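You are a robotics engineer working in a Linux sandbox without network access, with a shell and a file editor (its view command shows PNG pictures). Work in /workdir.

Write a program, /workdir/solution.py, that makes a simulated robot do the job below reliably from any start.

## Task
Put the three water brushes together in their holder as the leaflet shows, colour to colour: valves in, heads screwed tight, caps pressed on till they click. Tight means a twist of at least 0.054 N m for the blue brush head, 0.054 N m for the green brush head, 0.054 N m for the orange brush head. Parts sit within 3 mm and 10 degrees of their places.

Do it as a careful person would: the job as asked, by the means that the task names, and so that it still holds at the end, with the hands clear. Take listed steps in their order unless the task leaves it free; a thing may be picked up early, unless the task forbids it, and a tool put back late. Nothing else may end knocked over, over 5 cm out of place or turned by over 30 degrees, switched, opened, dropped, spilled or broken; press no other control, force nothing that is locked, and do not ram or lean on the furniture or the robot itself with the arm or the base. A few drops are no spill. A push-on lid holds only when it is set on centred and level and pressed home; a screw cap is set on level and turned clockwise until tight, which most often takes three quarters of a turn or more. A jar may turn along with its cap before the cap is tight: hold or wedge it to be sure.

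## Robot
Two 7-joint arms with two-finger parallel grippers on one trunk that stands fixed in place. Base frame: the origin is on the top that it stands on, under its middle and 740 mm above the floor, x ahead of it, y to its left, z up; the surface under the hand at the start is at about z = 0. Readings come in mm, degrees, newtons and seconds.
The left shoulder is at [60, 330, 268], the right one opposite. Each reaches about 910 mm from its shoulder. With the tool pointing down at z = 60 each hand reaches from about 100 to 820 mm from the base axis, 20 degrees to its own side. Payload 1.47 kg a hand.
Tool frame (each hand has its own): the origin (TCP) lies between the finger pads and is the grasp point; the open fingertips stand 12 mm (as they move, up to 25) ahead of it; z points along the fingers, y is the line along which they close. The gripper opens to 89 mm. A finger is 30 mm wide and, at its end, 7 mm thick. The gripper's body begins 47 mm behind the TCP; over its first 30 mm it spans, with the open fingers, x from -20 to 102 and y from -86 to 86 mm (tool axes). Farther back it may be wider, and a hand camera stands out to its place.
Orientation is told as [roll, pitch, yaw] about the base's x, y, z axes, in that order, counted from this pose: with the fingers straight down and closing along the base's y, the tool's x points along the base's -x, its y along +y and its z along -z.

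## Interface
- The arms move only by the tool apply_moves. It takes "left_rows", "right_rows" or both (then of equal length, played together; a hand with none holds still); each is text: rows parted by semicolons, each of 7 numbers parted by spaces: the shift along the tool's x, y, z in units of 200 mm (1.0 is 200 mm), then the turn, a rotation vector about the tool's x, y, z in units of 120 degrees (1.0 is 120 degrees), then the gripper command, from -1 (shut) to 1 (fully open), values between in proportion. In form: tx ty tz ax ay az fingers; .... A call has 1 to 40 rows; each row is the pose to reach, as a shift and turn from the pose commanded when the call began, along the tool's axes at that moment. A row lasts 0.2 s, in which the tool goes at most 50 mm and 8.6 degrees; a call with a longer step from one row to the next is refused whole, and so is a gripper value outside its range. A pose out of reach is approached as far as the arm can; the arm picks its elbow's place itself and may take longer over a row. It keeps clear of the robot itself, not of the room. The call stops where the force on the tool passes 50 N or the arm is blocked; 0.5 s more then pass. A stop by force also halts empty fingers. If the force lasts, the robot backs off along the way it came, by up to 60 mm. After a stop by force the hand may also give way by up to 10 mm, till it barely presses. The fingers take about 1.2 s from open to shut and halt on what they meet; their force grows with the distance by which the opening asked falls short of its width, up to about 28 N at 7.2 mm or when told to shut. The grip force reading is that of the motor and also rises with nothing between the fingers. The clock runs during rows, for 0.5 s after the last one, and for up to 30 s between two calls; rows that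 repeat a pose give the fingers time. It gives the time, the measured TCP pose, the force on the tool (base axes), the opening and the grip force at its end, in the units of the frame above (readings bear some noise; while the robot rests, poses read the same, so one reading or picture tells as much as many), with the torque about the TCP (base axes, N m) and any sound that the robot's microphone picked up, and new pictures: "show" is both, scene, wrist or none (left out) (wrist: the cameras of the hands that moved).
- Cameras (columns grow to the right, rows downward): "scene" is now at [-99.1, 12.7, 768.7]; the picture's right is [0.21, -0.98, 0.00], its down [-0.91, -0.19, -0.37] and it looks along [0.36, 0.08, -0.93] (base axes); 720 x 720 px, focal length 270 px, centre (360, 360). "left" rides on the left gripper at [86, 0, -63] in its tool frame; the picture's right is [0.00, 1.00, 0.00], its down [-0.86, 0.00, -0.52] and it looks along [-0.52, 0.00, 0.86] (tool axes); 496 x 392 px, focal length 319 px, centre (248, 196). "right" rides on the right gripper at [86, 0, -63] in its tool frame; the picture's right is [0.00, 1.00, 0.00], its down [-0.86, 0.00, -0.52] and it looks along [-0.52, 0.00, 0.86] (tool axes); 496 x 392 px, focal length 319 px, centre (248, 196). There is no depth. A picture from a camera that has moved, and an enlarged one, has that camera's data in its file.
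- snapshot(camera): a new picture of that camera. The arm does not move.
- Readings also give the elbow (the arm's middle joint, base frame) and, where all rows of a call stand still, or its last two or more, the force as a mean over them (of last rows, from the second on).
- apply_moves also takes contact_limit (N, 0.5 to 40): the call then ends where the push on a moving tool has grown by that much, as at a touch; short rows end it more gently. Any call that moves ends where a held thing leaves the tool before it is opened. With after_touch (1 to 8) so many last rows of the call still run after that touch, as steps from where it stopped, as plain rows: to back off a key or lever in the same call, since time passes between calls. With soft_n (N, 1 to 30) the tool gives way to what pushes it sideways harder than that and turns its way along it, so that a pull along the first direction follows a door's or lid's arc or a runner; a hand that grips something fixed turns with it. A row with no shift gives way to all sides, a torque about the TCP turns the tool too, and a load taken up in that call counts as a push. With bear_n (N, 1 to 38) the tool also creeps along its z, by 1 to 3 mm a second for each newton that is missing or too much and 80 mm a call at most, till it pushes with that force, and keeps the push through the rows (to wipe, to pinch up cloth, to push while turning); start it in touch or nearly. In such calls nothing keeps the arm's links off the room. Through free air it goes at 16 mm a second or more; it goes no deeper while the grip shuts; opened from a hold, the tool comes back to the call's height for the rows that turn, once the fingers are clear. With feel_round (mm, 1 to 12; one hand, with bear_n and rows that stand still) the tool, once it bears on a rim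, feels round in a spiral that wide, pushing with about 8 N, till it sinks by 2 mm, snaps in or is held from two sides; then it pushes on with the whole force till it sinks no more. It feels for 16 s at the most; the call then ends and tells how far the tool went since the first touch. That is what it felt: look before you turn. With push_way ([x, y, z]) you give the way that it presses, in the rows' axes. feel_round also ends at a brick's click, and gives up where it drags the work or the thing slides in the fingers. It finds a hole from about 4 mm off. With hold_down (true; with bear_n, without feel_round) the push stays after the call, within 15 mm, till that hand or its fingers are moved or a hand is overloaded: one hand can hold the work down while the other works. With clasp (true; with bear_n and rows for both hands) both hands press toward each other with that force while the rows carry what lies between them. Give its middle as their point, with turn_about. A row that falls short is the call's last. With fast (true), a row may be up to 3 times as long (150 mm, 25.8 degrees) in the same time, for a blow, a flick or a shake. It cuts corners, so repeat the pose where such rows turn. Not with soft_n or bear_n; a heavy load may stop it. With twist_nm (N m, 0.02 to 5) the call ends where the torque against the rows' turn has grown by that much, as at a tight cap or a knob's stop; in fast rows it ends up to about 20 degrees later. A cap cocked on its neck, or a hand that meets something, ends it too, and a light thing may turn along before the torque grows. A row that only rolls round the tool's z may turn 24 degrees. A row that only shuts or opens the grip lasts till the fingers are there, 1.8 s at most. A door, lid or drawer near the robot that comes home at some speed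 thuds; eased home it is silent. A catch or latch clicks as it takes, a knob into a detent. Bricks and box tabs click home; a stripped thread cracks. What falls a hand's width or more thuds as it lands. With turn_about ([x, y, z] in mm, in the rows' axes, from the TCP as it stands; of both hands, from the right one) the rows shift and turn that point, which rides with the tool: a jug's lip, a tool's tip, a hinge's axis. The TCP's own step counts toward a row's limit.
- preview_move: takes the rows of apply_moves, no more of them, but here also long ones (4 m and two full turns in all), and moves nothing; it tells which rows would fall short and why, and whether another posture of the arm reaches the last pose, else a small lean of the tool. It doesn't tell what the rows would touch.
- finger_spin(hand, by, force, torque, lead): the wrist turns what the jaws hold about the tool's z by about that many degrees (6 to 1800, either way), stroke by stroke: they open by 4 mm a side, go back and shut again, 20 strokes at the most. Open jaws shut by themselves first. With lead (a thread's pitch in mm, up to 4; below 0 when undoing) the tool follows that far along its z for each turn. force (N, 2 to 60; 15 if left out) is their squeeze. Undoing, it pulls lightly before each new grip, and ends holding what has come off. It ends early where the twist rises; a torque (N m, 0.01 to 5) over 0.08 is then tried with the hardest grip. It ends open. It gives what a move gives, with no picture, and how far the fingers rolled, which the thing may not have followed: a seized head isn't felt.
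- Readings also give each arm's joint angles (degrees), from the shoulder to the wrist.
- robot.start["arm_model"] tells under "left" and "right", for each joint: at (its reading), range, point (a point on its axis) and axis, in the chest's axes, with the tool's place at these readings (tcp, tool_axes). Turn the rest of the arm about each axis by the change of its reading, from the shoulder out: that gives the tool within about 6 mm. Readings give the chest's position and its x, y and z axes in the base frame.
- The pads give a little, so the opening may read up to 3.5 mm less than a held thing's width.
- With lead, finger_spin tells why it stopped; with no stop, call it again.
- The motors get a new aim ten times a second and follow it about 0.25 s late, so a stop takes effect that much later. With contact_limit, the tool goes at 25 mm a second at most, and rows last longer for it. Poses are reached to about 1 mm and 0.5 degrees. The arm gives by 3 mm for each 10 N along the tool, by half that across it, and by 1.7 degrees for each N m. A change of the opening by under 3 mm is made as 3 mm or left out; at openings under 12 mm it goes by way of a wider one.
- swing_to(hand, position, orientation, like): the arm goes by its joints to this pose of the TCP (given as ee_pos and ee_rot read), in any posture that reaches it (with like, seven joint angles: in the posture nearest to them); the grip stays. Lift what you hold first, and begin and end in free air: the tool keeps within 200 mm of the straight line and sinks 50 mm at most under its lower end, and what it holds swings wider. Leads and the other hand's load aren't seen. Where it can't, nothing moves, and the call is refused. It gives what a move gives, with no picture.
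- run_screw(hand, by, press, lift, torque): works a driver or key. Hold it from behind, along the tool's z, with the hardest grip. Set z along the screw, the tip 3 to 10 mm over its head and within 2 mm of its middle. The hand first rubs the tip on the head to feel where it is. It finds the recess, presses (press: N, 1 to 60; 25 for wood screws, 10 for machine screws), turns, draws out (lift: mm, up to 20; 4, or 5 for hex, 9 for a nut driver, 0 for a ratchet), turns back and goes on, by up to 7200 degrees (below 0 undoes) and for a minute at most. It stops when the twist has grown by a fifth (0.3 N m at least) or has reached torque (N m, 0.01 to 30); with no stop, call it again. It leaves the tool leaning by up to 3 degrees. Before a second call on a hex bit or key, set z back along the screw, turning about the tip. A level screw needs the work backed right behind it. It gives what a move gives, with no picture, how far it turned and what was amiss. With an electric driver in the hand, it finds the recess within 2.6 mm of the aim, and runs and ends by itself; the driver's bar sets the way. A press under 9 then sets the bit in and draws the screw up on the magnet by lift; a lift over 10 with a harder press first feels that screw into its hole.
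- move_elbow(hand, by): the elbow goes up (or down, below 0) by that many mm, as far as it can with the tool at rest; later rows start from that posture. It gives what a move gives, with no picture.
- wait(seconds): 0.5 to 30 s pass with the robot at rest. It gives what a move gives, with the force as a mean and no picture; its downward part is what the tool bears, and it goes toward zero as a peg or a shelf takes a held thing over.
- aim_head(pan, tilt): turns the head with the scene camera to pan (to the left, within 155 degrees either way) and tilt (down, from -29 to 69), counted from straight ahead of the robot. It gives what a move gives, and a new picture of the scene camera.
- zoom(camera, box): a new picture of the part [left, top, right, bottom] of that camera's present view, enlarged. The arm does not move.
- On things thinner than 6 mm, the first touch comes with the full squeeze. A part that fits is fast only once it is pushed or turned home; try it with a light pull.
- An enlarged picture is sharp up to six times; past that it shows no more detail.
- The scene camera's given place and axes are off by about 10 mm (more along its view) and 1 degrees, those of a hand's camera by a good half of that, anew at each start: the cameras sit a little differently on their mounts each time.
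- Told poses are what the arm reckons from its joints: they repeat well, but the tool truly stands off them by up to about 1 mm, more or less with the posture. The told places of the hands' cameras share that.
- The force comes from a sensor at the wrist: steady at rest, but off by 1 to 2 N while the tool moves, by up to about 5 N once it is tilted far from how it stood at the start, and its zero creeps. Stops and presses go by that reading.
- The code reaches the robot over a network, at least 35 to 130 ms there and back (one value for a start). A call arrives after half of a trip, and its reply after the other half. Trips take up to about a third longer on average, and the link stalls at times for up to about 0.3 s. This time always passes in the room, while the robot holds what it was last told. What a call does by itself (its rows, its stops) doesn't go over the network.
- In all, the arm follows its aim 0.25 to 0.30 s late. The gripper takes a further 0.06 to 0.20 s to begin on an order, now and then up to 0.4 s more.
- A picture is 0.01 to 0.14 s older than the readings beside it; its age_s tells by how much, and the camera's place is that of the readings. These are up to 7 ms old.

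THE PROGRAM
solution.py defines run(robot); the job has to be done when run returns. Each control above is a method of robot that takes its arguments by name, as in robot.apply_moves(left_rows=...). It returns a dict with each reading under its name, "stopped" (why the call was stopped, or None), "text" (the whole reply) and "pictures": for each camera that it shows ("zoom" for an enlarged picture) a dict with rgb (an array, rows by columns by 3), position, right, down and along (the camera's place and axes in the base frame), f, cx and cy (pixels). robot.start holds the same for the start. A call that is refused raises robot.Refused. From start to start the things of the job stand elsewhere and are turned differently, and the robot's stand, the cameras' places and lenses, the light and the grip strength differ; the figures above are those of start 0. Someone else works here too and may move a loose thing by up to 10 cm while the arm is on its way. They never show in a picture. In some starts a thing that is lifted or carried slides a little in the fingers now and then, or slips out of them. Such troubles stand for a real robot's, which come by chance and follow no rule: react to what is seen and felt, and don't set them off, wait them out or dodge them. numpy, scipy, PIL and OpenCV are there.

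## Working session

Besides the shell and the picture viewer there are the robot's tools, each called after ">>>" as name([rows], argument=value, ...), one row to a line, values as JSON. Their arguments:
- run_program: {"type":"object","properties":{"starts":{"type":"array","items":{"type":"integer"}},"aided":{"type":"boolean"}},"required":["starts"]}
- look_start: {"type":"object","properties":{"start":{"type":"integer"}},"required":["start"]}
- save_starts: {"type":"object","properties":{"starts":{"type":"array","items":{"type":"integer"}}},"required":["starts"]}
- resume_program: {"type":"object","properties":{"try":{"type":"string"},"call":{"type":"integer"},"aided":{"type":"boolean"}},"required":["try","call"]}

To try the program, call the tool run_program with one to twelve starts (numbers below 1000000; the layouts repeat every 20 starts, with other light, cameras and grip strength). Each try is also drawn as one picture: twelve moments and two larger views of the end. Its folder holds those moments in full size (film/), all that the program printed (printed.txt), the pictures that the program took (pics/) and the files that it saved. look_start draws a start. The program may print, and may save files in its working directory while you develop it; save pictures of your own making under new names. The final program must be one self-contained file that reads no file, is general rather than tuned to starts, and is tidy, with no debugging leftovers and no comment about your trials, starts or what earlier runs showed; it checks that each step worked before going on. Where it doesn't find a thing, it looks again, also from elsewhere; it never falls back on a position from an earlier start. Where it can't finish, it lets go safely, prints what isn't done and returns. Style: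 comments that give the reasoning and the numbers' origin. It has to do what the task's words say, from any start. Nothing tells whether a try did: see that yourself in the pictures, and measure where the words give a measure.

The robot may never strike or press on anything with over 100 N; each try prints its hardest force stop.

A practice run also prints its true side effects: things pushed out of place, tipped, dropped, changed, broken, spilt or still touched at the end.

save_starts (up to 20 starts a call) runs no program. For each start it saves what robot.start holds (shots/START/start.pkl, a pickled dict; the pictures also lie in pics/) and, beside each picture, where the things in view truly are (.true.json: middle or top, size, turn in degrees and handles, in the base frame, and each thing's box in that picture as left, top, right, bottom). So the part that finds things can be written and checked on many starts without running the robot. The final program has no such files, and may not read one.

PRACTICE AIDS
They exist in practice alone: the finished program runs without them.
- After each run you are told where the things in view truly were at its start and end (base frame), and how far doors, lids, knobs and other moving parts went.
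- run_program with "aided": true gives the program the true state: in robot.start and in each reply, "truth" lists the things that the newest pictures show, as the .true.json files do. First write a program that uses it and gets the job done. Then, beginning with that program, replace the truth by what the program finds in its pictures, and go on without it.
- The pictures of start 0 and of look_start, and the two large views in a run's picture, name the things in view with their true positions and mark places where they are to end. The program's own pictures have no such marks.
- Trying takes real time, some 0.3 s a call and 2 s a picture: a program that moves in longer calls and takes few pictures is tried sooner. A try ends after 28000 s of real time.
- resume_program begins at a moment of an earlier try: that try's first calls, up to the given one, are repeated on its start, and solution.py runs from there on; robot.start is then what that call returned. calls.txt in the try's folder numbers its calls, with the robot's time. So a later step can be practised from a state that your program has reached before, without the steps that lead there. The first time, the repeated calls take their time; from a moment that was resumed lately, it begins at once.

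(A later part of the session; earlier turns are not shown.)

```bash
cd /workdir; cat src/a_head.py src/b_geom.py src/c_arm.py src/d_world.py src/e_shapes.py
```

```text
"""Put three water brushes together in their holder: barrels, valves, heads, caps.

The hand cameras map the table and find the parts. Each part is looked at again just before it is
gripped and once more in the fingers, is set in by feel, and is checked before the next one is begun.
Lengths are in mm and angles in degrees (joint angles in radians); a pose is a 4 x 4 matrix.
"""
import collections
import contextlib
import copy
import functools
import itertools

import cv2
import numpy as np
from scipy import ndimage
from scipy.spatial.transform import Rotation


# ---------------------------------------------------------------------------------------------------
# Geometry
# ---------------------------------------------------------------------------------------------------

UP = np.array([0.0, 0.0, 1.0])
TOOL_DOWN = np.diag([-1.0, 1.0, -1.0])  # the tool's axes at roll = pitch = yaw = 0


class Setback(Exception):
    """A step did not work, but may work if it is tried afresh."""


class Refusal(Setback):
    """The robot would not do as it was told, and has not moved."""


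class DeadEnd(Setback):
    """No way to a posture was found."""


def unit(v):
    v = np.asarray(v, float)
    return v / np.linalg.norm(v, axis=-1, keepdims=True)


def pose(axes=np.eye(3), origin=(0, 0, 0)):
    result = np.eye(4)
    result[:3, :3], result[:3, 3] = axes, origin
    return result


def shift(x=0.0, y=0.0, z=0.0):
    return pose(origin=(x, y, z))


def turn(x=0.0, y=0.0, z=0.0):
    """The pose that turns by this rotation vector."""
    return pose(Rotation.from_rotvec([x, y, z], degrees=True).as_matrix())


def frame(origin, z, x):
    """The pose with this z axis whose x axis comes nearest to x."""
    y = unit(np.cross(z, x))
    return pose(np.column_stack([np.cross(y, unit(z)), y, unit(z)]), origin)


def inverse(a):
    return np.linalg.inv(a)


def carry(a, points):
    """The points of frame a (or of a stack of frames), told in the frame that a is told in."""
    return np.asarray(points, float) @ np.swapaxes(a[..., :3, :3], -1, -2) + a[..., None, :3, 3]


def rotation_vector(a):
    return Rotation.from_matrix(a[:3, :3]).as_rotvec(degrees=True)


def heading(degrees):
    return np.array([np.cos(np.radians(degrees)), np.sin(np.radians(degrees)), 0.0])


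def direction(azimuth, rise):
    return heading(azimuth) * np.cos(np.radians(rise)) + UP * np.sin(np.radians(rise))


def tilt_of(a):
    """How far the z axis of a pose leans from straight up."""
    return np.degrees(np.arccos(np.clip(a[2, 2], -1, 1)))


def corner_distance(excess):
    """Signed distance from a box or a cylinder, given how far the points lie beyond each of its faces."""
    return np.linalg.norm(np.maximum(excess, 0), axis=-1) + np.minimum(excess.max(-1), 0)


# ---------------------------------------------------------------------------------------------------
# The robot's shape and kinematics
# ---------------------------------------------------------------------------------------------------

FULL_OPENING = 89.0
PAD_HALF_WIDTH, PAD_LENGTH, PAD_CORNER = 15.5, 40.0, 3.0  # measured in pictures of the fingers
CAMERA_MOUNT = frame((86, 0, -63), (-0.5171, 0, 0.8559), (0, 1, 0))  # in the tool frame, as specified
CAMERA_SPREAD = 196 / 319  # half the height of its picture over its focal length


def fingertip(opening):
    """How far the fingertips stand ahead of the TCP: they swing on 55 mm links from 12 (open) to 25."""
    return np.sqrt(55 ** 2 - (opening / 2 - 8.95) ** 2) - 30.04


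def gripper_balls(opening):
    """The gripper as rows of (x, y, z, radius) in the tool frame, measured in pictures of it.

    The fingers are drawn tightly, since they have to pass between things; the rest has 3 to 5 mm to spare.
    """
    y, tip = opening / 2, fingertip(opening)
    finger = [(x, y + 3.5, tip - 3.5, 3.5) for x in np.linspace(-12, 12, 7)]
    finger += [(x, y + 3.5, tip - z, 3.5) for x in (-12, 12) for z in np.linspace(8, 36.5, 7)]
    finger += [(x, y + 8, tip - z, 5.5) for x in (-3.5, 3.5) for z in (14, 22, 30, 38)]
    finger += [(0, v, z, 11) for v, z in np.linspace((y + 8, tip - 46), (47 + 0.35 * opening, -49), 4)]
    body = [(0, v, z, 30) for v in (-28, 0, 28) for z in (-73, -100)]
    body += [(0, v, z, 42) for v in (-14, 14) for z in (-132, -165)]
    body += [(-42, 0, -95, 24), (-42, 0, -113, 24), (55, 0, -100, 24), (86, 0, -78, 23), (92, 0, -90, 23)]
    return np.vstack([finger, np.multiply(finger, (1, -1, 1, 1)), body])


def finger_boxes(opening):
    """The pads and the fingers' backs as (pose, half sizes) in the tool frame, with half a mm to spare."""
    y, tip = opening / 2, fingertip(opening)
    return [(shift(0, side * (y + out), tip - back), half) for side in (-1, 1)
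            for out, back, half in ((3.5, 20, (16, 4, 20.5)), (10, 29, (9, 4, 19)))]


def thinned(balls):
    """Every large ball and every fourth small one: enough where centimetres are kept free."""
    return balls[(balls[:, 3] > 6) | (np.arange(len(balls)) % 4 == 0)]


def carry_balls(a, balls):
    centres = carry(a, balls[:, :3])
    return np.concatenate([centres, np.broadcast_to(balls[:, 3:], centres.shape[:-1] + (1,))], -1)


def gap_between(a, b):
    """The least gap between two sets of balls, for each entry of a stack."""
    apart = np.linalg.norm(a[..., :, None, :3] - b[..., None, :, :3], axis=-1)
    return (apart - a[..., :, None, 3] - b[..., None, :, 3]).min((-1, -2))


class Arm:
    """Kinematics of one arm from the robot's own model; most methods work on a stack of postures."""

    def __init__(self, start, name):
        model = start["arm_model"][name]
        chest = pose(np.transpose(start["chest axes"]), start["chest position"])
        self.zero, self.limits = np.radians(model["at"]), np.radians(model["range"])
        self.points = carry(chest, model["point"])
        self.axes = unit(np.array(model["axis"]) @ chest[:3, :3].T)
        self.tool = chest @ frame(model["tcp"], model["tool_axes"][2], model["tool_axes"][0])
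        self.shoulder = self.points[0]
        # The arm is kept from reaching round behind the mast, from leaning far back and from stretching.
        self.ease = self.limits.copy()
        self.ease[0], self.ease[1, 0], self.ease[3, 0] = np.radians((-112, 112)), np.radians(-66), np.radians(36)

    def forward(self, q):
        """The tool's pose, and a point on each joint's axis with that axis."""
        rot, move = np.tile(np.eye(3), (len(q), 1, 1)), np.zeros((len(q), 3))
        points, axes = [], []
        for point, axis, angle in zip(self.points, self.axes, (q - self.zero).T[:, :, None, None]):
            points.append(rot @ point + move)
            axes.append(rot @ axis)
            k = np.cross(np.eye(3), axis)
            rot = rot @ (np.eye(3) + np.sin(angle) * k + (1 - np.cos(angle)) * (k @ k))
            move = points[-1] - rot @ point
        chain = np.tile(np.eye(4), (len(q), 1, 1))
        chain[:, :3, :3], chain[:, :3, 3] = rot, move
        return chain @ self.tool, np.stack(points, 1), np.stack(axes, 1)

    def tool_at(self, q):
        return self.forward(q[None])[0][0]

    def solve(self, goal, q, rounds=40):
        """Damped least squares from the postures q to a pose: the postures, and which of them reach it."""
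        lever = 200.0  # a radian of turn counts like this many mm
        for _ in range(rounds):
            tool, points, axes = self.forward(q)
            twist = np.cross(tool[:, :3, :3], goal[..., :3, :3], axis=-2).sum(-1) / 2
            error = np.hstack([(goal[..., :3, 3] - tool[:, :3, 3]) / lever, twist])
            jac = np.concatenate([np.cross(axes, tool[:, None, :3, 3] - points) / lever, axes], 2)
            normal = jac.transpose(0, 2, 1) @ jac + 1e-3 * np.eye(6)
            step = (jac @ np.linalg.solve(normal, error[..., None]))[..., 0]
            step /= np.maximum(1, np.abs(step).max(1, keepdims=True) / 0.4)
            q = np.clip(q + step, *self.limits.T)
        miss = np.abs(tool - goal)[:, :3] * (lever, lever, lever, 1)
        return q, miss.max((1, 2)) < 1.0

    def seeds(self, goal):
        """Elbow-up postures that face the goal, with the elbow swung out and the wrist rolled by steps."""
        way = goal[:3, 3] - 200 * goal[:3, 2] - self.shoulder
        facing = np.degrees(np.arctan2(way[1], way[0])) * self.axes[0, 2]
        return np.radians([(facing - swing, -20, swing, 115, 0, 75, roll)
                           for swing in (-70, -35, 0, 35, 70) for roll in (-130, 0, 130)])

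    def strain(self, q):
        """How awkward postures are; infinite within 8 degrees of a limit, where the arm leaves its path."""
        room = np.degrees(np.minimum(q - self.ease[:, 0], self.ease[:, 1] - q))
        cost = (np.maximum(0, 1 - room / 30) ** 2).sum(1) * 4
        cost += np.maximum(0, 1 - np.abs(q[:, 5]) / 0.6) ** 2 * 3  # the wrist is singular when straight
        cost += 0.3 * q[:, 2] ** 2 + 0.15 * q[:, 4] ** 2
        return np.where(room.min(1) < 8, np.inf, cost)

    def balls(self, q):
        """The tool's pose and the links as balls: the pedestal and upper arm, and the forearm and wrist.

        The joint housings stand out sideways; they are drawn on both sides, which leaves some to spare.
        """
        tool, points, axes = self.forward(q)
        shoulder, bend, elbow, wrist = points[:, 1], points[:, 2], points[:, 3], points[:, 5]
        forearm = wrist + 190 * unit(axes[:, 4] * ((elbow - wrist) * axes[:, 4]).sum(1, keepdims=True))
        knuckle = tool[:, :3, 3] - 247 * tool[:, :3, 2]
        upper = [(shoulder * (1, 1, 0) + z * UP, 66) for z in (0, 60, 120, 180)]
        upper += [(shoulder + (bend - shoulder) * t + side * (1 - t) * axes[:, 1], 60)
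                  for t in (0, 0.25, 0.5, 0.75) for side in (-40, 40)] + [(bend, 58)]
        lower = [(elbow + (forearm - elbow) * t + side * (1 - t) * axes[:, 3], 54)
                 for t in (0, 0.35, 0.7) for side in (-50, 50)]
        lower += [(forearm + (wrist - forearm) * t + side * t * axes[:, 5], 47)
                  for t in (0, 0.33, 0.67, 1) for side in (-35, 35)]
        lower += [(knuckle + z * tool[:, :3, 2], 44) for z in (-5, 40)]
        upper, lower = (np.stack([np.column_stack([c, np.full(len(q), r)]) for c, r in links], 1)
                        for links in (upper, lower))
        return tool, upper, lower


# ---------------------------------------------------------------------------------------------------
# What is in the way
# ---------------------------------------------------------------------------------------------------

MAP_CORNER, MAP_CELL, MAP_SHAPE = np.array([-20.0, -400.0]), 2.0, (380, 520)
TALLEST = 280.0  # of the things on the table: a leaflet's easel, with 15 mm to spare
ARM_GAP = 45.0  # the robot itself halts an arm where the models of the two are about 32 mm apart
NO_SCREENS = ([], np.zeros((0, 4)))


class World:
    """The obstacles, as signed distances."""

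    def __init__(self):
        # Till the table is mapped the hands stay at the height at which they start, above all on it.
        self.floor, self.walls = 270.0, np.array([600.0, 484.0])
        self.bare, self.clutter = None, None  # maps: where the table is bare, and the distance from clutter
        # Boxes are (pose, half sizes). The head's mast stands between the arms: foot, foot plate and pole.
        self.boxes = {"foot": (shift(), (48, 48, 75)), "plate": (shift(-15, 0, 88), (85, 30, 22)),
                      "pole": (shift(-45), (75, 38, 900))}
        # Right of the map lies another job, with an easel of its own.
        self.boxes["next job"] = (shift(y=MAP_CORNER[1] - 1030), (1000, 1000, TALLEST))
        self.pedestals, self.parts, self.holder, self.arm_gap = [], [], None, ARM_GAP

    def box_distance(self, points):
        return np.min([corner_distance(np.abs((points - place[:3, 3]) @ place[:3, :3]) - half)
                       for place, half in self.boxes.values()], 0)

    def part_distance(self, points, without=None):
        return np.min([np.full(points.shape[:-1], np.inf)] + [
            part.distance(points) for part in self.parts if part is not without and part.pose is not None], 0)

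    def ground(self, places):
        """The height of what a thing would lie on at these places: the table, the board or the holder."""
        heights = np.zeros(places.shape[:-1])
        for place, half in (self.boxes[name] for name in ("board", "holder") if name in self.boxes):
            heights[(np.abs((places - place[:2, 3]) @ place[:2, :2]) < half[:2]).all(-1)] = 2 * half[2]
        return heights

    def fixed_distance(self, points):
        gaps = [(self.walls - points[..., :2]).min(-1), self.box_distance(points)]
        gaps += [np.maximum(np.linalg.norm(points[..., :2] - p[:2], axis=-1) - 64, points[..., 2] - 20)
                 for p in self.pedestals]  # the flanges on which the arms stand
        if self.clutter is not None:
            # What is not known more exactly is taken to be as bad as the leaflet's easel on top of the
            # palette: 40 mm straight up from its outline, then rising at 68 degrees.
            cells = np.moveaxis((points[..., :2] - MAP_CORNER) / MAP_CELL, -1, 0)
            side = ndimage.map_coordinates(self.clutter, cells, order=1, mode="nearest") - 3
            height = points[..., 2]
            gaps.append(np.max([side, 0.927 * side + 0.375 * (height - 40), height - TALLEST], 0))
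        return np.min(gaps, 0)

    def distance(self, points, without=None, floor=True):
        gaps = np.minimum(self.fixed_distance(points), self.part_distance(points, without))
        return np.minimum(gaps, points[..., 2] - self.floor) if floor else gaps

    def clearance(self, balls, without=None):
        return (self.distance(balls[..., :3], without) - balls[..., 3]).min(-1)

    def brush(self, colour):
        return [part for part in self.parts if part.seated and part.colour == colour]

    def blocked(self, points, eye, screens, without=()):
        """Which points are hidden from an eye by a fixed box, a seated part, or screens: (boxes, balls)."""
        boxes = [box for name, box in self.boxes.items() if name in ("foot", "plate", "pole", "holder", "board")]
        boxes += [(part.pose @ shift(z=part.shape.length / 2), part.shape.bounds(0)[-1] * (1, 1, 0.5))
                  for part in self.parts if part.seated and part not in without]
        places, halves = (np.array(column) for column in zip(*boxes, *screens[0]))
        rays = points + 3 * unit(eye - points) - eye  # a point on a box's own face is not hidden by it
        first, way = (eye - places[:, None, :3, 3]) @ places[:, :3, :3], rays @ places[:, :3, :3] + 1e-9
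        middle, reach = -first / way, halves[:, None] / np.abs(way)
        in_box = np.maximum((middle - reach).max(-1), 0) < np.minimum((middle + reach).min(-1), 1)
        centres, radii = screens[1][:, :3] - eye, screens[1][:, 3:]
        along, square = centres @ rays.T, (rays ** 2).sum(1)
        share = np.clip(along / square, 0, 1)
        in_ball = (centres ** 2).sum(1)[:, None] - 2 * share * along + share ** 2 * square < radii ** 2
        return in_box.any(0) | in_ball.any(0)

    def hidden(self, points, picture, without=()):
        return self.blocked(points, picture.camera[:3, 3], picture.screens, without)

    def seat(self, part):
        """Where a part belongs, with the x axis of the holder."""
        return self.holder @ shift(0, (COLOURS.index(part.colour) - 1) * SOCKET_PITCH, part.shape.seat - SOCKET_DEPTH)

# ---------------------------------------------------------------------------------------------------
# The things of the job (sizes measured in enlarged pictures)
# ---------------------------------------------------------------------------------------------------

COLOURS = ("orange", "green", "blue")  # the sockets in the order of the holder's y axis
HOLDER_HALF, SOCKET_PITCH, SOCKET_DEPTH = np.array([25.5, 87.5, 19.75]), 58.0, 32.0
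BOARD_HALF, PEG_PITCH, PEG_TOP = np.array([75.0, 80.0, 7.0]), 52.0, 23.0


def ring(radius, z, square=False):
    """Points round a circle, or round a square of this half width whose corners are rounded to 2 mm."""
    angles = (np.arange(32) + 0.5) * np.pi / 16
    ways = np.column_stack([np.cos(angles), np.sin(angles)])
    return np.column_stack([np.sign(ways) * (radius - 2) + 2 * ways if square else radius * ways, np.full(32, z)])


def box_corners(half):
    return np.array(list(itertools.product((-1, 1), repeat=3))) * half


class Shape:
    """A part, with z along its axis from the end that goes in first, as convex pieces of one colour.

    A piece is a list of (z, radius). A mark is a flat disc on top: (colour, z, radius).
    """

    def __init__(self, colour, profiles, grip, seat, sinks, stands, square=False, mark=None, bristles=0.0, droop=0.0):
        self.colour, self.square = colour, square
        self.pieces = [(colour, np.vstack([ring(r, z, square and k == 0) for z, r in profile]))
                       for k, profile in enumerate(profiles)]
        self.mark = mark and (mark[0], ring(mark[2], mark[1]))
        self.grip = grip  # the stretch of the axis over which the part has its full, even width
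        self.seat, self.sinks = seat, sinks  # how high it sits over the socket's floor, and how deep it goes in
        self.mouth = (seat + sinks) * UP  # where its lower end is as it begins to go in
        self.stands = stands  # the ways up in which it can stand
        self.droop = droop  # how far the axis dips when the part lies on the table
        self.profile = np.vstack(profiles).astype(float)
        self.length, self.radius = self.profile.max(0) + (bristles, 0)
        self.rest_height = self.radius - self.length / 2 * np.sin(np.radians(droop))  # of its middle, lying
        self.balls = np.array([(0, 0, z, self.radius_at(z)) for z in np.linspace(4, self.length - 4, 9)])

    def bounds(self, margin, low=0.0, high=np.inf):
        """The corners of a box round a stretch of the part."""
        high = min(high, self.length)
        return box_corners(np.add((self.radius, self.radius, (high - low) / 2), margin)) + (low + high) / 2 * UP

    def skin(self, low, high):
        """Points all over a stretch of the part."""
        return np.vstack([ring(self.radius_at(z), z)[::4] for z in np.linspace(low, min(high, self.profile[-1, 0]), 6)])

    def radius_at(self, z):
        return np.interp(z, *self.profile.T)


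def shape_of(kind, colour):
    if kind == "barrel":
        return Shape("pale " + colour, [[(0, 5.6), (2, 7.5), (83, 7.5), (84.6, 6.5)], [(84.6, 6), (96.5, 5.9)]],
                     grip=(2, 83), seat=0, sinks=SOCKET_DEPTH, stands=(1,), square=True)
    if kind == "valve":
        return Shape("black", [[(0, 2.5), (0.6, 3), (9.8, 3)], [(9.8, 5.95), (17, 5.95), (18, 5)]],
                     grip=(10, 17), seat=86.7, sinks=9.8, stands=(1, -1), mark=("white", 18, 3))
    if kind == "head":
        return Shape("deep " + colour, [[(0, 10), (17.3, 9.85)], [(17.3, 8.05), (27.6, 8.05), (38.8, 3.3)]],
                     grip=(0, 17), seat=84.6, sinks=20, stands=(1,), bristles=16.2, droop=8)
    # A cap's way in is counted from the tip of the head's cone; the bristles pass with 5 mm of play.
    return Shape("pale " + colour, [[(0, 10.2), (12, 10.25), (42, 9.8), (45, 8.1)]],
                 grip=(0, 42), seat=102.4, sinks=22, stands=(1, -1))


class Part:
    def __init__(self, kind, colour):
        self.kind, self.colour, self.shape = kind, colour, shape_of(kind, colour)
        self.pose = None  # None while it is not known where it is
        self.seated, self.clicked = False, False
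        self.failures = 0

    def __str__(self):
        return f"valve of the {self.colour} brush" if self.kind == "valve" else f"{self.colour} {self.kind}"

    @property
    def middle(self):
        return carry(self.pose, [(0, 0, self.shape.length / 2)])[0]

    @property
    def yaw(self):
        return np.degrees(np.arctan2(self.pose[1, 2], self.pose[0, 2]))

    def distance(self, points):
        local = (points - self.pose[:3, 3]) @ self.pose[:3, :3]
        z, half = local[..., 2], self.shape.length / 2
        out = np.abs(local[..., :2]).max(-1) if self.shape.square else np.linalg.norm(local[..., :2], axis=-1)
        return corner_distance(np.stack([out - self.shape.radius_at(z), np.abs(z - half) - half], -1))
```

```bash
cd /workdir; cat dev/ed.py dev/s.sh dev/c.sh; ls runs | tail -12; cat dev/harness.py
```

```text
def sub(fn,a,b,n=1):
    s=open(fn).read(); assert s.count(a)>=1,(fn,a[:60]); assert n!=1 or s.count(a)==1,(fn,'many',a[:60]); open(fn,'w').write(s.replace(a,b))
def between(fn,a,b,new):
    s=open(fn).read(); i=s.index(a); j=s.index(b,i) if b else len(s); open(fn,'w').write(s[:i]+new+s[j:])
A,B,C,D,E,F,G,H,I,S,J=['/workdir/src/'+n+'.py' for n in 'a_head b_geom c_arm d_world e_shapes f_picture g_see h_hand i_plan j_scout k_job'.split()]
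#!/bin/bash
# s.sh RUNGLOB : compact summary of setbacks and such
for d in /workdir/runs/$1; do echo "== $(basename $d)"; python3 - $d <<'PY'
import sys,re
out=[];n=0
for l in open(sys.argv[1]+'/log.txt'):
    m=re.match(r'  #(\d+)',l)
    if m:
        n=m.group(1)
        if 'REFUSED' in l or 'hardest press' in l or 'leant' in l or 'thud' in l or 'crack' in l: 
            k=re.search(r"REFUSED.{0,30}|hardest press[^']*|thud|crack|\w+ leant",l).group(0)[:70]; out.append((n,k))
        continue
    l=l.strip().replace(' of the','').replace(' brush','').replace('Setback: ','!')
    if l.startswith('Done'): out.append((n,'+'+''.join(w[0] for w in l.split()[1:])))
    elif l.startswith('* NOWAY'): out.append((n,'NOWAY '+l.split()[2][0]+re.search(r"\] (\[-?\d.*?\]) ",l).group(1).replace('.0','')+l.split("'")[-6]))
    elif re.match(r'\* (nudge|aside)',l): out.append((n,' '.join(l.split()[1:4]).split(' at=')[0]))
    elif not l.startswith('*'): out.append((n,l[:90]))
seen={};res=[]
for n,k in out:
    seen[k]=seen.get(k,0)+1
    if seen[k]<=2 or k[0]=='+': res.append(k if k[0]=='+' else f'[{n} {k}]')
print(' '.join(res)); r={k[:40]:v for k,v in seen.items() if v>2 and k[0]!='+'}
if r: print('   repeated:',r)
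PY
done
#!/bin/bash
# c.sh RUN A B [WIDTH]: calls A..B, compact, with notes
awk -v a=$2 -v b=$3 '/^  #/{n=substr($1,2)+0} n>=a && n<=b' /workdir/runs/$1/log.txt | sed -E "s/'hardest press[^']*'(, )?//; s/'stops so far[^']*'//; s/\{'like[^}]*\}//; s/, /,/g; s/ t[0-9]+ / /; s/^  //; s/\[\]//; s/ of the//; s/the commanded pose.*//; s/stopped in //; s/ +/ /g" | cut -c1-${4:-190}
020_start12
021_start10
022_start10
022_start3
023_start10
023_start4
024_start20
024_start21
024_start22
024_start27
024_start28
024_start29

# ======== dev harness (not part of the final program) ========
import pickle as _pk, sys as _sys, time as _time, os as _os, traceback as _tb
_job = run
_fit0,_fits,_Picture0,_cases,_world=fit,[],Picture,[],[]
class Picture(_Picture0):
    def __init__(s,data,hand):
        _Picture0.__init__(s,data,hand); s.call=data.get('call'); s.tool=hand.tool; _world[:]=[hand.world]
def fit(outline,start,pictures,spread,reaches,hidden=None,pivot=0.0,slack=0.7):
    r=_fit0(outline,start,pictures,spread,reaches,hidden,pivot,slack)
    _fits.append(dict(model={n:c.cell_contents for n,c in zip(outline.__code__.co_freevars,outline.__closure__)},start=start,spread=spread,reaches=reaches,pivot=pivot,slack=slack,place=r[0],support=r[1],
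        pics=[dict(call=p.call,hand=p.hand.name,err=p.hand.camera_error,tint=p.hand.table_tint,screens=p.screens,told=p.told,tool=p.tool) for p in pictures if len(pictures)<5]))
    return r
def note(what,**kw):
    f=lambda v: np.round(v,2).tolist() if not isinstance(v,(str,bool,type(None))) else v
    print('*',what,' '.join(f'{k}={f(v)}' for k,v in kw.items()))
    if not _cases: _cases.append(open('cases.pkl','wb'))
    w=_world[0] if _world else None
    _pk.dump(dict(what=what,kw=kw,call=REC.n,fits=_fits[-12:],boxes=w and w.boxes,holder=w and w.holder,parts=w and [(p.kind,p.colour,p.pose,p.seated) for p in w.parts]),_cases[0]); _cases[0].flush(); _fits.clear()
def _short(v):
    if isinstance(v,str): return v if len(v)<60 else '%d rows, last %s'%(v.count(';')+1,v.split(';')[-1])
    if isinstance(v,(list,tuple)): return [round(x,1) for x in v]
    return v
class _Rec:
    def __init__(s,robot,replay=None):
        s._r=robot; s.Refused=robot.Refused; s.n=0; s.replay=replay or []; s.truth={}; s.f=open('calls.pkl','wb')
        s.start=s.replay[0][2] if s.replay else robot.start
        s._keep('start',{},s.start)
    def _keep(s,name,kw,rep):
        r=rep
        if isinstance(rep,dict):
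            for t in rep.get('truth') or []: s.truth[t['name']]=t
            r=dict(rep); r['pictures']={k:{a:(cv2.imencode('.png',b)[1] if a=='rgb' else b) for a,b in p.items()} for k,p in (rep.get('pictures') or {}).items()}
        _pk.dump((name,kw,r),s.f); s.f.flush()
    def __getattr__(s,name):
        def f(**kw):
            s.n+=1
            try:
                if s.n<len(s.replay):
                    nm,k0,rep=s.replay[s.n]
                    if nm!=name: print('REPLAY MISMATCH',s.n,nm,name); raise SystemExit
                    if isinstance(rep,str): raise s.Refused(rep)
                else: rep=getattr(s._r,name)(**kw)
            except s.Refused as e:
                s._keep(name,kw,str(e)); print('  #%d %s REFUSED %s'%(s.n,name,e)); raise
            for p in (rep.get('pictures') or {}).values(): p['call']=s.n
            s._keep(name,kw,rep)
            h=kw.get('hand') or kw.get('camera') or ('left' if 'left_rows' in kw else 'right')
            if name in('snapshot','zoom'): print('  #%d %s %s'%(s.n,name,h))
            else:
                extra=[l for l in rep['text'].split('\n') if not l.startswith(('stopped','t:','left_','right_','chest','left joints','right joints','head pan','truth'))]
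                print('  #%d t%.0f %s %s'%(s.n,rep['t'],name[:6],h[0]),rep[h+'_ee_pos'],rep[h+'_ee_rot'],'F',rep[h+'_contact_force'],'Tz',rep[h+'_torque'][2],'w',rep[h+'_grip_width'],'q',[round(x) for x in rep[h+'_joint angles']],
                      {k:_short(v) for k,v in kw.items() if k not in('hand','position','orientation','left_rows','right_rows','push_way')} or '',(rep['stopped'] or '')[:140],extra or '')
            return rep
        return f
def load_calls(path,upto=None):
    out=[]
    with open(path,'rb') as f:
        while upto is None or len(out)<=upto:
            try: c=_pk.load(f)
            except Exception: break
            if isinstance(c[2],dict):
                for p in c[2]['pictures'].values(): p['rgb']=cv2.imdecode(p['rgb'],1)
            out.append(c)
    return out
def run(robot):
    out=_sys.stdout; _sys.stdout=open('log.txt','w',buffering=1); t0=_time.process_time()
    global REC
    REC=_Rec(robot,load_calls(*REPLAY) if REPLAY else None)
    if FRESH: _fresh(robot)
    try: _job(REC)
    except Exception: _tb.print_exc(file=_sys.stdout)
    import resource; print('cpu',round(_time.process_time()-t0),'MB',resource.getrusage(0).ru_maxrss//1024); _sys.stdout.flush()
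    out.write(''.join([l for l in open('log.txt') if not l.startswith(('  ','*','Done'))][-4:])[-400:]); _sys.stdout=out
def _state(hands,what,**kw):
    w=hands[0].world
    _pk.dump(dict(what=what,call=REC.n,kw=kw,world={k:v for k,v in w.__dict__.items() if k not in('parts','bare')},parts=[(p.kind,p.colour,p.pose,p.seated,p.failures) for p in w.parts],
        readings={k:v for k,v in hands[0].readings.items() if k not in('pictures','truth','text')},hands=[(h.name,h.held and w.parts.index(h.held),h.in_hand) for h in hands]),open('states.pkl','ab'))
_route0,_drag0,_aside0,_grasp0=Hand.route,plan_nudge,plan_putting_aside,plan_grasp
def _route(s,goal):
    try: return _route0(s,goal)
    except Setback:
        ends=np.array([s.q,goal]); print('* NOWAY',s.name,np.degrees(ends).round().tolist(),s.room(ends).round().tolist(),[f.name for f in _tb.extract_stack()[-6:-2]]); _state([s,s.other],'route',goal=goal); raise
Hand.route=_route
def plan_nudge(part,hands):
    _state(hands,'drag',part=hands[0].world.parts.index(part)); return _drag0(part,hands)
def plan_putting_aside(hand,part,hands):
    _state(hands,'aside',hand=hand.name,part=hand.world.parts.index(part)); return _aside0(hand,part,hands)

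def _fresh(robot):
    """a new program in the middle of an earlier try: what was seated then is told to it"""
    global add_holder
    d,call=FRESH; first=load_calls(d+'/calls.pkl',0)[0][2]
    REC.start=dict(first); REC.start.update({k:v for k,v in robot.start.items() if k!='pictures'})
    REC.f=open('calls.pkl','wb'); REC._keep('start',{},REC.start)
    seated,done,n=[],[],0
    with open(d+'/cases.pkl','rb') as f:
        while True:
            try: c=_pk.load(f)
            except Exception: break
            if c['call']<=call and c['parts']: seated=[p[3] for p in c['parts']]
    for l in open(d+'/log.txt'):
        if l.startswith('  #'): n=int(l.split()[0][1:])
        if l.startswith('Done') and n<=call: done.append(l[6:].strip())
    add0,mount0=add_holder,Job.mount
    def add_holder(world,place):
        add0(world,place)
        for p,s in zip(world.parts,seated):
            if s: p.seated,p.pose=True,world.seat(p)@shift(z=THREAD_RISE*(p.kind=='head' and str(p) not in done))
    Job.mount=lambda s,p: True if str(p) in done else mount0(s,p)
    Job.awkward_parts=lambda s: []
```

```bash
cd /workdir; dev/c.sh 024_start28 500 540 200; echo; dev/c.sh 024_start29 312 350 200
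```

```text
#500 zoom right
* stack orange head by=right support=0.69 moved=[-0.08,-0.02,-0.02] turned=[-0.01,0.03,0.09]
#501 zoom left
* stack orange head by=left support=0.76 moved=[0.04,-0.29,-0.94] turned=[0.01,0.24,3.48]
* in hand orange head n=2 support=0.5 moved=[1.13,0.13,0.52] turned=[0.41,-2.15,0.02]
#502 apply_ r [326.1,15.9,134.1] [1.7,-61.7,118.4] F [1.0,-0.5,0.0] Tz 0.12 w 20.3 q [31,11,-5,136,71,70,37] 
#503 apply_ r [326.3,16.1,123.3] [1.7,-61.7,118.5] F [1.4,-0.3,1.0] Tz 0.17 w 20.3 q [31,12,-5,135,72,69,36] {'contact_limit': 4.5} row 12 (right hand): the force on the tool changed by as much as was
* peck orange head offset=[0.0,0.0] height=12.8 heard=
#504 apply_ r [327.0,15.2,125.1] [1.7,-61.7,118.5] F [1.1,-0.4,-0.2] Tz 0.14 w 20.3 q [31,12,-5,135,71,69,36] 
#505 apply_ r [327.5,15.3,123.1] [1.7,-61.7,118.5] F [1.0,-0.8,0.8] Tz 0.11 w 20.3 q [31,12,-5,135,71,69,36] {'contact_limit': 4.5} row 5 (right hand): the force on the tool changed by as much as was 
* peck orange head offset=[0.7,0.0] height=12.6 heard=
#506 apply_ r [326.0,17.0,124.9] [1.7,-61.7,118.5] F [1.0,-0.4,0.1] Tz 0.12 w 20.3 q [31,12,-5,135,72,69,36] 
#507 apply_ r [326.6,17.0,123.0] [1.4,-61.8,118.8] F [1.1,-0.5,0.9] Tz 0.13 w 20.3 q [31,12,-5,135,72,69,35] {'contact_limit': 4.5} row 5 (right hand): the force on the tool changed by as much as was 
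* peck orange head offset=[-0.7,0.0] height=12.5 heard=
#508 apply_ r [327.0,16.2,125.0] [1.3,-61.8,118.8] F [1.2,-0.5,-0.5] Tz 0.14 w 20.3 q [31,12,-5,135,72,69,36] 
#509 apply_ r [327.6,16.5,122.9] [1.4,-61.8,118.8] F [1.1,-0.5,0.7] Tz 0.14 w 20.3 q [31,13,-5,135,72,69,35] {'contact_limit': 4.5} row 5 (right hand): the force on the tool changed by as much as was 
* peck orange head offset=[0.35,0.61] height=12.4 heard=
#510 apply_ r [326.1,16.4,125.0] [1.4,-61.8,118.8] F [1.2,-0.6,-0.4] Tz 0.13 w 20.3 q [31,12,-5,136,72,69,36] 
#511 apply_ r [326.2,16.5,123.0] [1.4,-61.8,118.8] F [0.9,-0.3,1.2] Tz 0.12 w 20.3 q [31,12,-4,135,72,69,35] {'contact_limit': 4.5} row 5 (right hand): the force on the tool changed by as much as was 
* peck orange head offset=[-0.35,-0.61] height=12.5 heard=
#512 apply_ r [327.2,16.8,125.3] [1.3,-61.8,118.8] F [1.1,-0.5,-0.1] Tz 0.13 w 20.3 q [31,12,-4,135,72,69,36] 
#513 apply_ r [327.5,17.3,122.8] [1.4,-61.8,118.8] F [1.0,-0.7,0.9] Tz 0.15 w 20.3 q [31,13,-4,135,72,69,36] {'contact_limit': 4.5} row 5 (right hand): the force on the tool changed by as much as was 
* peck orange head offset=[-0.35,0.61] height=12.3 heard=
#514 apply_ r [325.6,15.7,124.9] [1.4,-61.8,118.8] F [1.3,-0.5,-0.3] Tz 0.15 w 20.3 q [31,12,-4,136,72,69,36] 
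#515 apply_ r [326.5,15.9,122.9] [1.4,-61.8,118.8] F [0.8,-0.3,0.8] Tz 0.12 w 20.3 q [31,12,-4,135,72,69,35] {'contact_limit': 4.5} row 5 (right hand): the force on the tool changed by as much as was 
* peck orange head offset=[0.35,-0.61] height=12.4 heard=
#516 apply_ r [327.9,15.3,124.7] [1.3,-61.8,118.8] F [1.0,-0.1,-0.2] Tz 0.14 w 20.3 q [31,12,-4,135,71,69,36] 
#517 apply_ r [327.9,15.8,122.9] [1.4,-61.8,118.8] F [0.9,-0.4,1.1] Tz 0.12 w 20.3 q [31,13,-4,135,72,69,35] {'contact_limit': 4.5} row 5 (right hand): the force on the tool changed by as much as was 
* peck orange head offset=[1.05,0.61] height=12.4 heard=
#518 apply_ r [325.9,16.5,125.0] [1.4,-61.8,118.8] F [1.3,-0.4,-0.3] Tz 0.15 w 20.3 q [31,12,-4,136,72,69,36] 
#519 apply_ r [326.3,16.3,123.0] [1.3,-61.8,118.8] F [1.2,-0.5,0.8] Tz 0.14 w 20.3 q [31,12,-4,135,72,69,35] {'contact_limit': 4.5} row 5 (right hand): the force on the tool changed by as much as was 
* peck orange head offset=[-1.05,-0.61] height=12.5 heard=
#520 apply_ r [328.4,16.8,124.9] [1.4,-61.8,118.8] F [1.0,-0.4,-0.3] Tz 0.12 w 20.3 q [31,12,-4,135,71,69,36] 
#521 apply_ r [328.6,16.9,123.0] [1.4,-61.8,118.8] F [1.1,-0.5,0.8] Tz 0.16 w 20.3 q [30,13,-4,135,72,69,36] {'contact_limit': 4.5} row 5 (right hand): the force on the tool changed by as much as was 
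* peck orange head offset=[0.0,1.21] height=12.5 heard=
#522 apply_ r [325.2,15.7,125.0] [1.4,-61.8,118.8] F [1.1,-0.3,-0.4] Tz 0.14 w 20.3 q [31,12,-4,136,72,69,36] 
#523 apply_ r [326.0,16.3,123.1] [1.4,-61.8,118.8] F [1.2,-0.4,0.8] Tz 0.16 w 20.3 q [30,12,-4,135,72,69,35] {'contact_limit': 4.5} row 5 (right hand): the force on the tool changed by as much as was 
* peck orange head offset=[-0.0,-1.21] height=12.6 heard=
#524 apply_ r [326.3,17.7,125.1] [1.3,-61.8,118.9] F [1.1,-0.6,-0.2] Tz 0.13 w 20.3 q [31,12,-4,135,72,69,36] 
#525 apply_ r [327.5,18.3,123.3] [1.4,-61.8,118.8] F [1.0,-0.9,1.1] Tz 0.12 w 20.3 q [31,13,-4,135,72,69,36] {'contact_limit': 4.5} row 5 (right hand): the force on the tool changed by as much as was 
* peck orange head offset=[-1.05,0.61] height=12.8 heard=
#526 apply_ r [326.8,15.1,125.3] [1.4,-61.8,118.8] F [1.1,-0.6,-0.3] Tz 0.12 w 20.3 q [30,12,-4,135,71,69,36] 
#527 apply_ r [327.5,15.4,123.0] [1.4,-61.8,118.8] F [0.9,-0.4,1.0] Tz 0.13 w 20.3 q [30,12,-4,135,71,69,35] {'contact_limit': 4.5} row 5 (right hand): the force on the tool changed by as much as was 
* peck orange head offset=[1.05,-0.61] height=12.5 heard=
#528 apply_ r [327.5,15.4,125.1] [1.4,-61.8,118.8] F [1.2,-0.4,-0.4] Tz 0.14 w 20.3 q [30,12,-4,135,71,69,36] 
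#529 apply_ r [327.8,15.9,122.9] [1.4,-61.8,118.8] F [1.1,-0.3,1.2] Tz 0.15 w 20.3 q [30,13,-4,135,71,69,35] {'contact_limit': 4.5} row 5 (right hand): the force on the tool changed by as much as was 
* peck orange head offset=[1.4,0.0] height=12.4 heard=
#530 apply_ r [326.6,17.4,125.1] [1.4,-61.8,118.8] F [1.4,-0.5,-0.5] Tz 0.16 w 20.3 q [30,12,-4,135,72,69,36] 
#531 apply_ r [326.9,17.6,123.2] [1.4,-61.8,118.8] F [1.2,-0.8,0.7] Tz 0.14 w 20.3 q [30,13,-4,135,72,69,36] {'contact_limit': 4.5} row 4 (right hand): the force on the tool changed by as much as was 
* peck orange head offset=[-1.4,0.0] height=12.7 heard=
#532 apply_ r [329.1,16.5,125.2] [1.4,-61.8,118.8] F [1.2,-0.6,-0.6] Tz 0.13 w 20.3 q [30,12,-4,135,71,69,36] 
#533 apply_ r [329.3,16.7,123.0] [1.4,-61.8,118.8] F [1.2,-1.0,1.0] Tz 0.12 w 20.3 q [30,13,-4,135,71,69,36] {'contact_limit': 4.5} row 5 (right hand): the force on the tool changed by as much as was 
* peck orange head offset=[0.7,1.21] height=12.5 heard=
#534 apply_ r [326.1,17.0,125.1] [1.4,-61.8,118.8] F [1.1,-0.3,-0.3] Tz 0.14 w 20.3 q [30,12,-4,135,72,69,36] 
#535 apply_ r [326.2,17.0,125.0] [1.4,-61.8,118.8] F [1.1,-0.4,-0.3] Tz 0.14 w 20.3 q [30,12,-4,135,72,69,36] 
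Setback: the arm falls short of its aim
#536 apply_ r [327.6,15.9,166.7] [0.5,-59.5,119.4] F [0.9,-0.4,-0.1] Tz 0.11 w 20.3 q [31,5,-4,136,68,69,43] 
* aside orange head at=[135.74,119.26,9.96] axis=[0.7,-0.7,-0.14]
#537 apply_ l [438.9,104.3,306.7] [-0.3,-30.7,-149.5] F [0.6,0.6,0.7] Tz 0.04 w 88.7 q [13,8,6,96,22,97,48] 
#538 swing_ l [309.8,339.9,480.6] [0.0,0.1,-180.0] F [-0.3,0.4,0.1] Tz 0.03 w 88.7 q [-2,-34,0,105,0,110,-2] 
#539 apply_ r [328.8,16.5,186.0] [0.5,-59.4,119.4] F [1.4,-0.7,0.0] Tz 0.15 w 20.3 q [30,2,-4,135,66,70,46] 
#540 swing_ r [243.7,72.0,286.8] [-47.0,-2.7,-143.3] F [1.1,-0.6,0.3] Tz 0.09 w 20.3 q [46,-13,-1,131,52,67,-14] 

#312 apply_ l [374.0,77.8,139.9] [1.3,-46.0,139.1] F [-0.3,-0.4,-1.0] Tz -0.05 w 11.6 q [37,32,2,92,-1,103,-1] 
#313 apply_ l [374.5,77.5,138.0] [1.3,-46.0,139.1] F [-0.3,-0.3,-0.1] Tz -0.05 w 11.6 q [37,32,2,92,-1,102,-1] {'contact_limit': 4.5} row 4 (left hand): the force on the tool changed by as much as was
* peck valve orange brush offset=[1.35,-0.78] height=10.22 heard=
#314 apply_ l [375.3,78.2,140.3] [1.3,-45.9,139.1] F [-0.4,-0.5,-0.7] Tz -0.08 w 11.6 q [37,32,2,91,-1,103,-1] 
#315 apply_ l [375.7,78.0,138.1] [1.3,-46.0,139.1] F [-0.3,-0.4,0.0] Tz -0.06 w 11.6 q [37,32,2,91,-1,102,-1] {'contact_limit': 4.5} row 4 (left hand): the force on the tool changed by as much as was 
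* peck valve orange brush offset=[1.8,0.0] height=10.32 heard=
#316 apply_ l [372.0,80.3,139.5] [1.3,-46.0,139.1] F [-0.2,-0.5,-0.9] Tz -0.05 w 11.6 q [37,31,2,93,-1,102,-1] 
#317 apply_ l [372.5,79.9,138.1] [1.3,-46.0,139.1] F [-0.2,-0.4,-0.5] Tz -0.05 w 11.6 q [37,31,2,92,-1,102,-1] {'contact_limit': 4.5} row 4 (left hand): the force on the tool changed by as much as was
* peck valve orange brush offset=[-1.8,0.0] height=10.32 heard=
#318 apply_ l [375.4,80.0,139.9] [1.3,-46.0,139.1] F [-0.4,-0.4,-0.9] Tz -0.07 w 11.6 q [37,32,2,92,-1,103,-1] 
#319 apply_ l [376.0,79.6,138.1] [1.3,-46.0,139.1] F [-0.3,-0.4,-0.4] Tz -0.06 w 11.6 q [37,32,2,92,-1,102,-1] {'contact_limit': 4.5} row 4 (left hand): the force on the tool changed by as much as was
* peck valve orange brush offset=[0.9,1.56] height=10.32 heard=
#320 apply_ l [371.9,79.1,140.3] [1.3,-45.9,139.1] F [-0.3,-0.5,-0.7] Tz -0.06 w 11.6 q [37,31,2,92,-1,102,-1] 
#321 apply_ l [372.7,78.6,138.1] [1.3,-46.0,139.1] F [-0.2,-0.4,-0.4] Tz -0.05 w 11.6 q [37,32,2,92,-1,102,-1] {'contact_limit': 4.5} row 5 (left hand): the force on the tool changed by as much as was
* peck valve orange brush offset=[-0.9,-1.56] height=10.32 heard=
#322 apply_ l [373.6,80.9,140.4] [1.3,-45.9,139.1] F [-0.3,-0.4,-0.9] Tz -0.06 w 11.6 q [37,31,2,92,-1,102,-1] 
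#323 apply_ l [374.6,80.9,138.1] [1.3,-45.9,139.1] F [-0.3,-0.5,-0.5] Tz -0.05 w 11.6 q [37,32,2,92,-1,102,-1] {'contact_limit': 4.5} row 5 (left hand): the force on the tool changed by as much as was
* peck valve orange brush offset=[-0.9,1.56] height=10.32 heard=
#324 apply_ l [374.1,77.7,140.3] [1.3,-46.0,139.1] F [-0.4,-0.4,-0.9] Tz -0.06 w 11.6 q [37,32,3,92,-1,103,-1] 
#325 apply_ l [374.0,77.0,138.0] [1.3,-46.0,139.1] F [-0.3,-0.3,-0.3] Tz -0.05 w 11.6 q [37,32,3,92,-1,102,0] {'contact_limit': 4.5} row 5 (left hand): the force on the tool changed by as much as was 
* peck valve orange brush offset=[0.9,-1.56] height=10.22 heard=
#326 apply_ l [373.6,78.9,145.2] [1.3,-46.0,139.1] F [-0.5,-0.4,-0.9] Tz -0.07 w 11.6 q [37,31,3,92,-1,103,-1] 
#327 zoom left
* stack valve orange brush by=left support=0.64 moved=[-0.32,-0.39,-0.11] turned=[0.03,-0.02,-0.14]
#328 zoom right
* stack valve orange brush by=right support=0.77 moved=[1.37,-3.53,0.83] turned=[-0.03,-0.05,6.67]
* in hand valve orange brush n=2 support=0.65 moved=[-0.61,-0.07,-0.01] turned=[0.09,-0.83,0.0]
#329 apply_ l [374.4,78.1,140.4] [1.1,-46.4,139.2] F [-0.4,-0.4,-0.6] Tz -0.07 w 11.6 q [37,32,3,91,-1,103,0] 
#330 apply_ l [374.8,77.8,138.0] [1.1,-46.4,139.2] F [-0.3,-0.5,-0.2] Tz -0.07 w 11.6 q [37,32,3,91,-1,103,0] {'contact_limit': 4.5} row 5 (left hand): the force on the tool changed by as much as was 
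* peck valve orange brush offset=[0.0,0.0] height=10.5 heard=
#331 apply_ l [374.9,78.0,140.2] [1.1,-46.4,139.2] F [-0.3,-0.4,-0.8] Tz -0.06 w 11.6 q [37,32,3,91,-1,103,0] 
#332 apply_ l [375.3,77.6,137.9] [1.1,-46.5,139.2] F [-0.4,-0.3,-0.2] Tz -0.06 w 11.6 q [37,32,3,91,-1,103,0] {'contact_limit': 4.5} row 4 (left hand): the force on the tool changed by as much as was 
* peck valve orange brush offset=[0.9,0.0] height=10.4 heard=
#333 apply_ l [373.8,79.2,140.1] [1.1,-46.5,139.2] F [-0.1,-0.3,-1.0] Tz -0.04 w 11.6 q [37,32,3,91,-1,103,0] 
#334 apply_ l [374.3,79.0,138.1] [1.1,-46.5,139.2] F [-0.1,-0.6,-0.3] Tz -0.07 w 11.6 q [37,32,3,91,-1,103,0] {'contact_limit': 4.5} row 4 (left hand): the force on the tool changed by as much as was 
* peck valve orange brush offset=[-0.9,0.0] height=10.6 heard=
#335 apply_ l [375.7,79.0,139.9] [1.1,-46.5,139.2] F [-0.3,-0.4,-0.9] Tz -0.06 w 11.6 q [37,32,3,91,-1,103,-1] 
#336 apply_ l [376.0,78.6,137.8] [1.1,-46.4,139.2] F [-0.2,-0.2,-0.4] Tz -0.04 w 11.6 q [37,32,3,91,-1,103,-1] {'contact_limit': 4.5} row 5 (left hand): the force on the tool changed by as much as was
* peck valve orange brush offset=[0.45,0.78] height=10.3 heard=
#337 apply_ l [373.7,78.1,140.0] [1.1,-46.5,139.1] F [-0.1,-0.3,-0.9] Tz -0.05 w 11.6 q [37,32,3,91,-1,103,0] 
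#338 apply_ l [374.1,77.9,138.0] [1.1,-46.5,139.2] F [-0.3,-0.3,-0.2] Tz -0.06 w 11.6 q [37,32,3,91,-1,103,0] {'contact_limit': 4.5} row 5 (left hand): the force on the tool changed by as much as was 
* peck valve orange brush offset=[-0.45,-0.78] height=10.5 heard=
#339 apply_ l [374.4,79.4,140.0] [1.1,-46.4,139.2] F [-0.3,-0.5,-0.8] Tz -0.07 w 11.6 q [37,32,3,91,-1,103,0] 
#340 apply_ l [374.8,79.0,138.0] [1.1,-46.5,139.2] F [-0.3,-0.3,-0.1] Tz -0.06 w 11.6 q [36,32,3,91,-1,103,0] {'contact_limit': 4.5} row 5 (left hand): the force on the tool changed by as much as was 
* peck valve orange brush offset=[-0.45,0.78] height=10.5 heard=
#341 apply_ l [374.3,77.8,139.9] [1.1,-46.5,139.1] F [-0.3,-0.4,-0.8] Tz -0.06 w 11.6 q [37,32,3,91,-1,103,0] 
#342 apply_ l [374.9,77.5,137.9] [1.1,-46.5,139.2] F [-0.3,-0.2,-0.2] Tz -0.03 w 11.6 q [37,33,3,91,-1,103,0] {'contact_limit': 4.5} row 5 (left hand): the force on the tool changed by as much as was 
* peck valve orange brush offset=[0.45,-0.78] height=10.4 heard=
#343 apply_ l [375.6,78.5,140.0] [1.1,-46.5,139.2] F [-0.3,-0.5,-0.8] Tz -0.06 w 11.6 q [36,32,3,91,-1,103,0] 
#344 apply_ l [376.4,79.0,137.8] [1.1,-46.4,139.2] F [-0.2,-0.4,-0.3] Tz -0.06 w 11.6 q [36,32,3,91,-1,103,-1] {'contact_limit': 4.5} row 4 (left hand): the force on the tool changed by as much as was
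* peck valve orange brush offset=[1.35,0.78] height=10.3 heard=
#345 apply_ l [373.3,79.3,140.0] [1.1,-46.5,139.1] F [-0.1,-0.4,-0.8] Tz -0.04 w 11.6 q [36,32,3,92,-1,103,0] 
#346 apply_ l [373.2,79.4,139.9] [1.1,-46.4,139.2] F [-0.1,-0.4,-1.0] Tz -0.03 w 11.6 q [36,32,3,92,-1,103,0] 
Setback: the arm falls short of its aim
#347 apply_ l [374.1,80.3,172.6] [1.3,-45.9,139.1] F [-0.3,-0.5,-1.0] Tz -0.07 w 11.6 q [36,29,3,90,-1,107,-1] 
* aside valve orange brush at=[155.0,-75.0,0.0] axis=[0.0,0.0,1.0]
#348 swing_ r [233.1,-172.9,407.8] [-24.2,-24.8,32.3] F [-0.4,-0.3,-0.3] Tz 0.02 w 88.8 q [53,-57,12,137,-22,90,-148] 
#349 swing_ r [310.0,-339.9,479.4] [0.0,0.0,179.9] F [0.2,-0.5,-0.3] Tz -0.02 w 88.8 q [-2,-35,0,105,0,109,-2] 
#350 swing_ l [165.2,-83.1,89.4] [1.3,-46.7,134.0] F [-0.2,-0.3,-0.9] Tz -0.04 w 11.6 q [65,37,2,92,15,95,16] 
```

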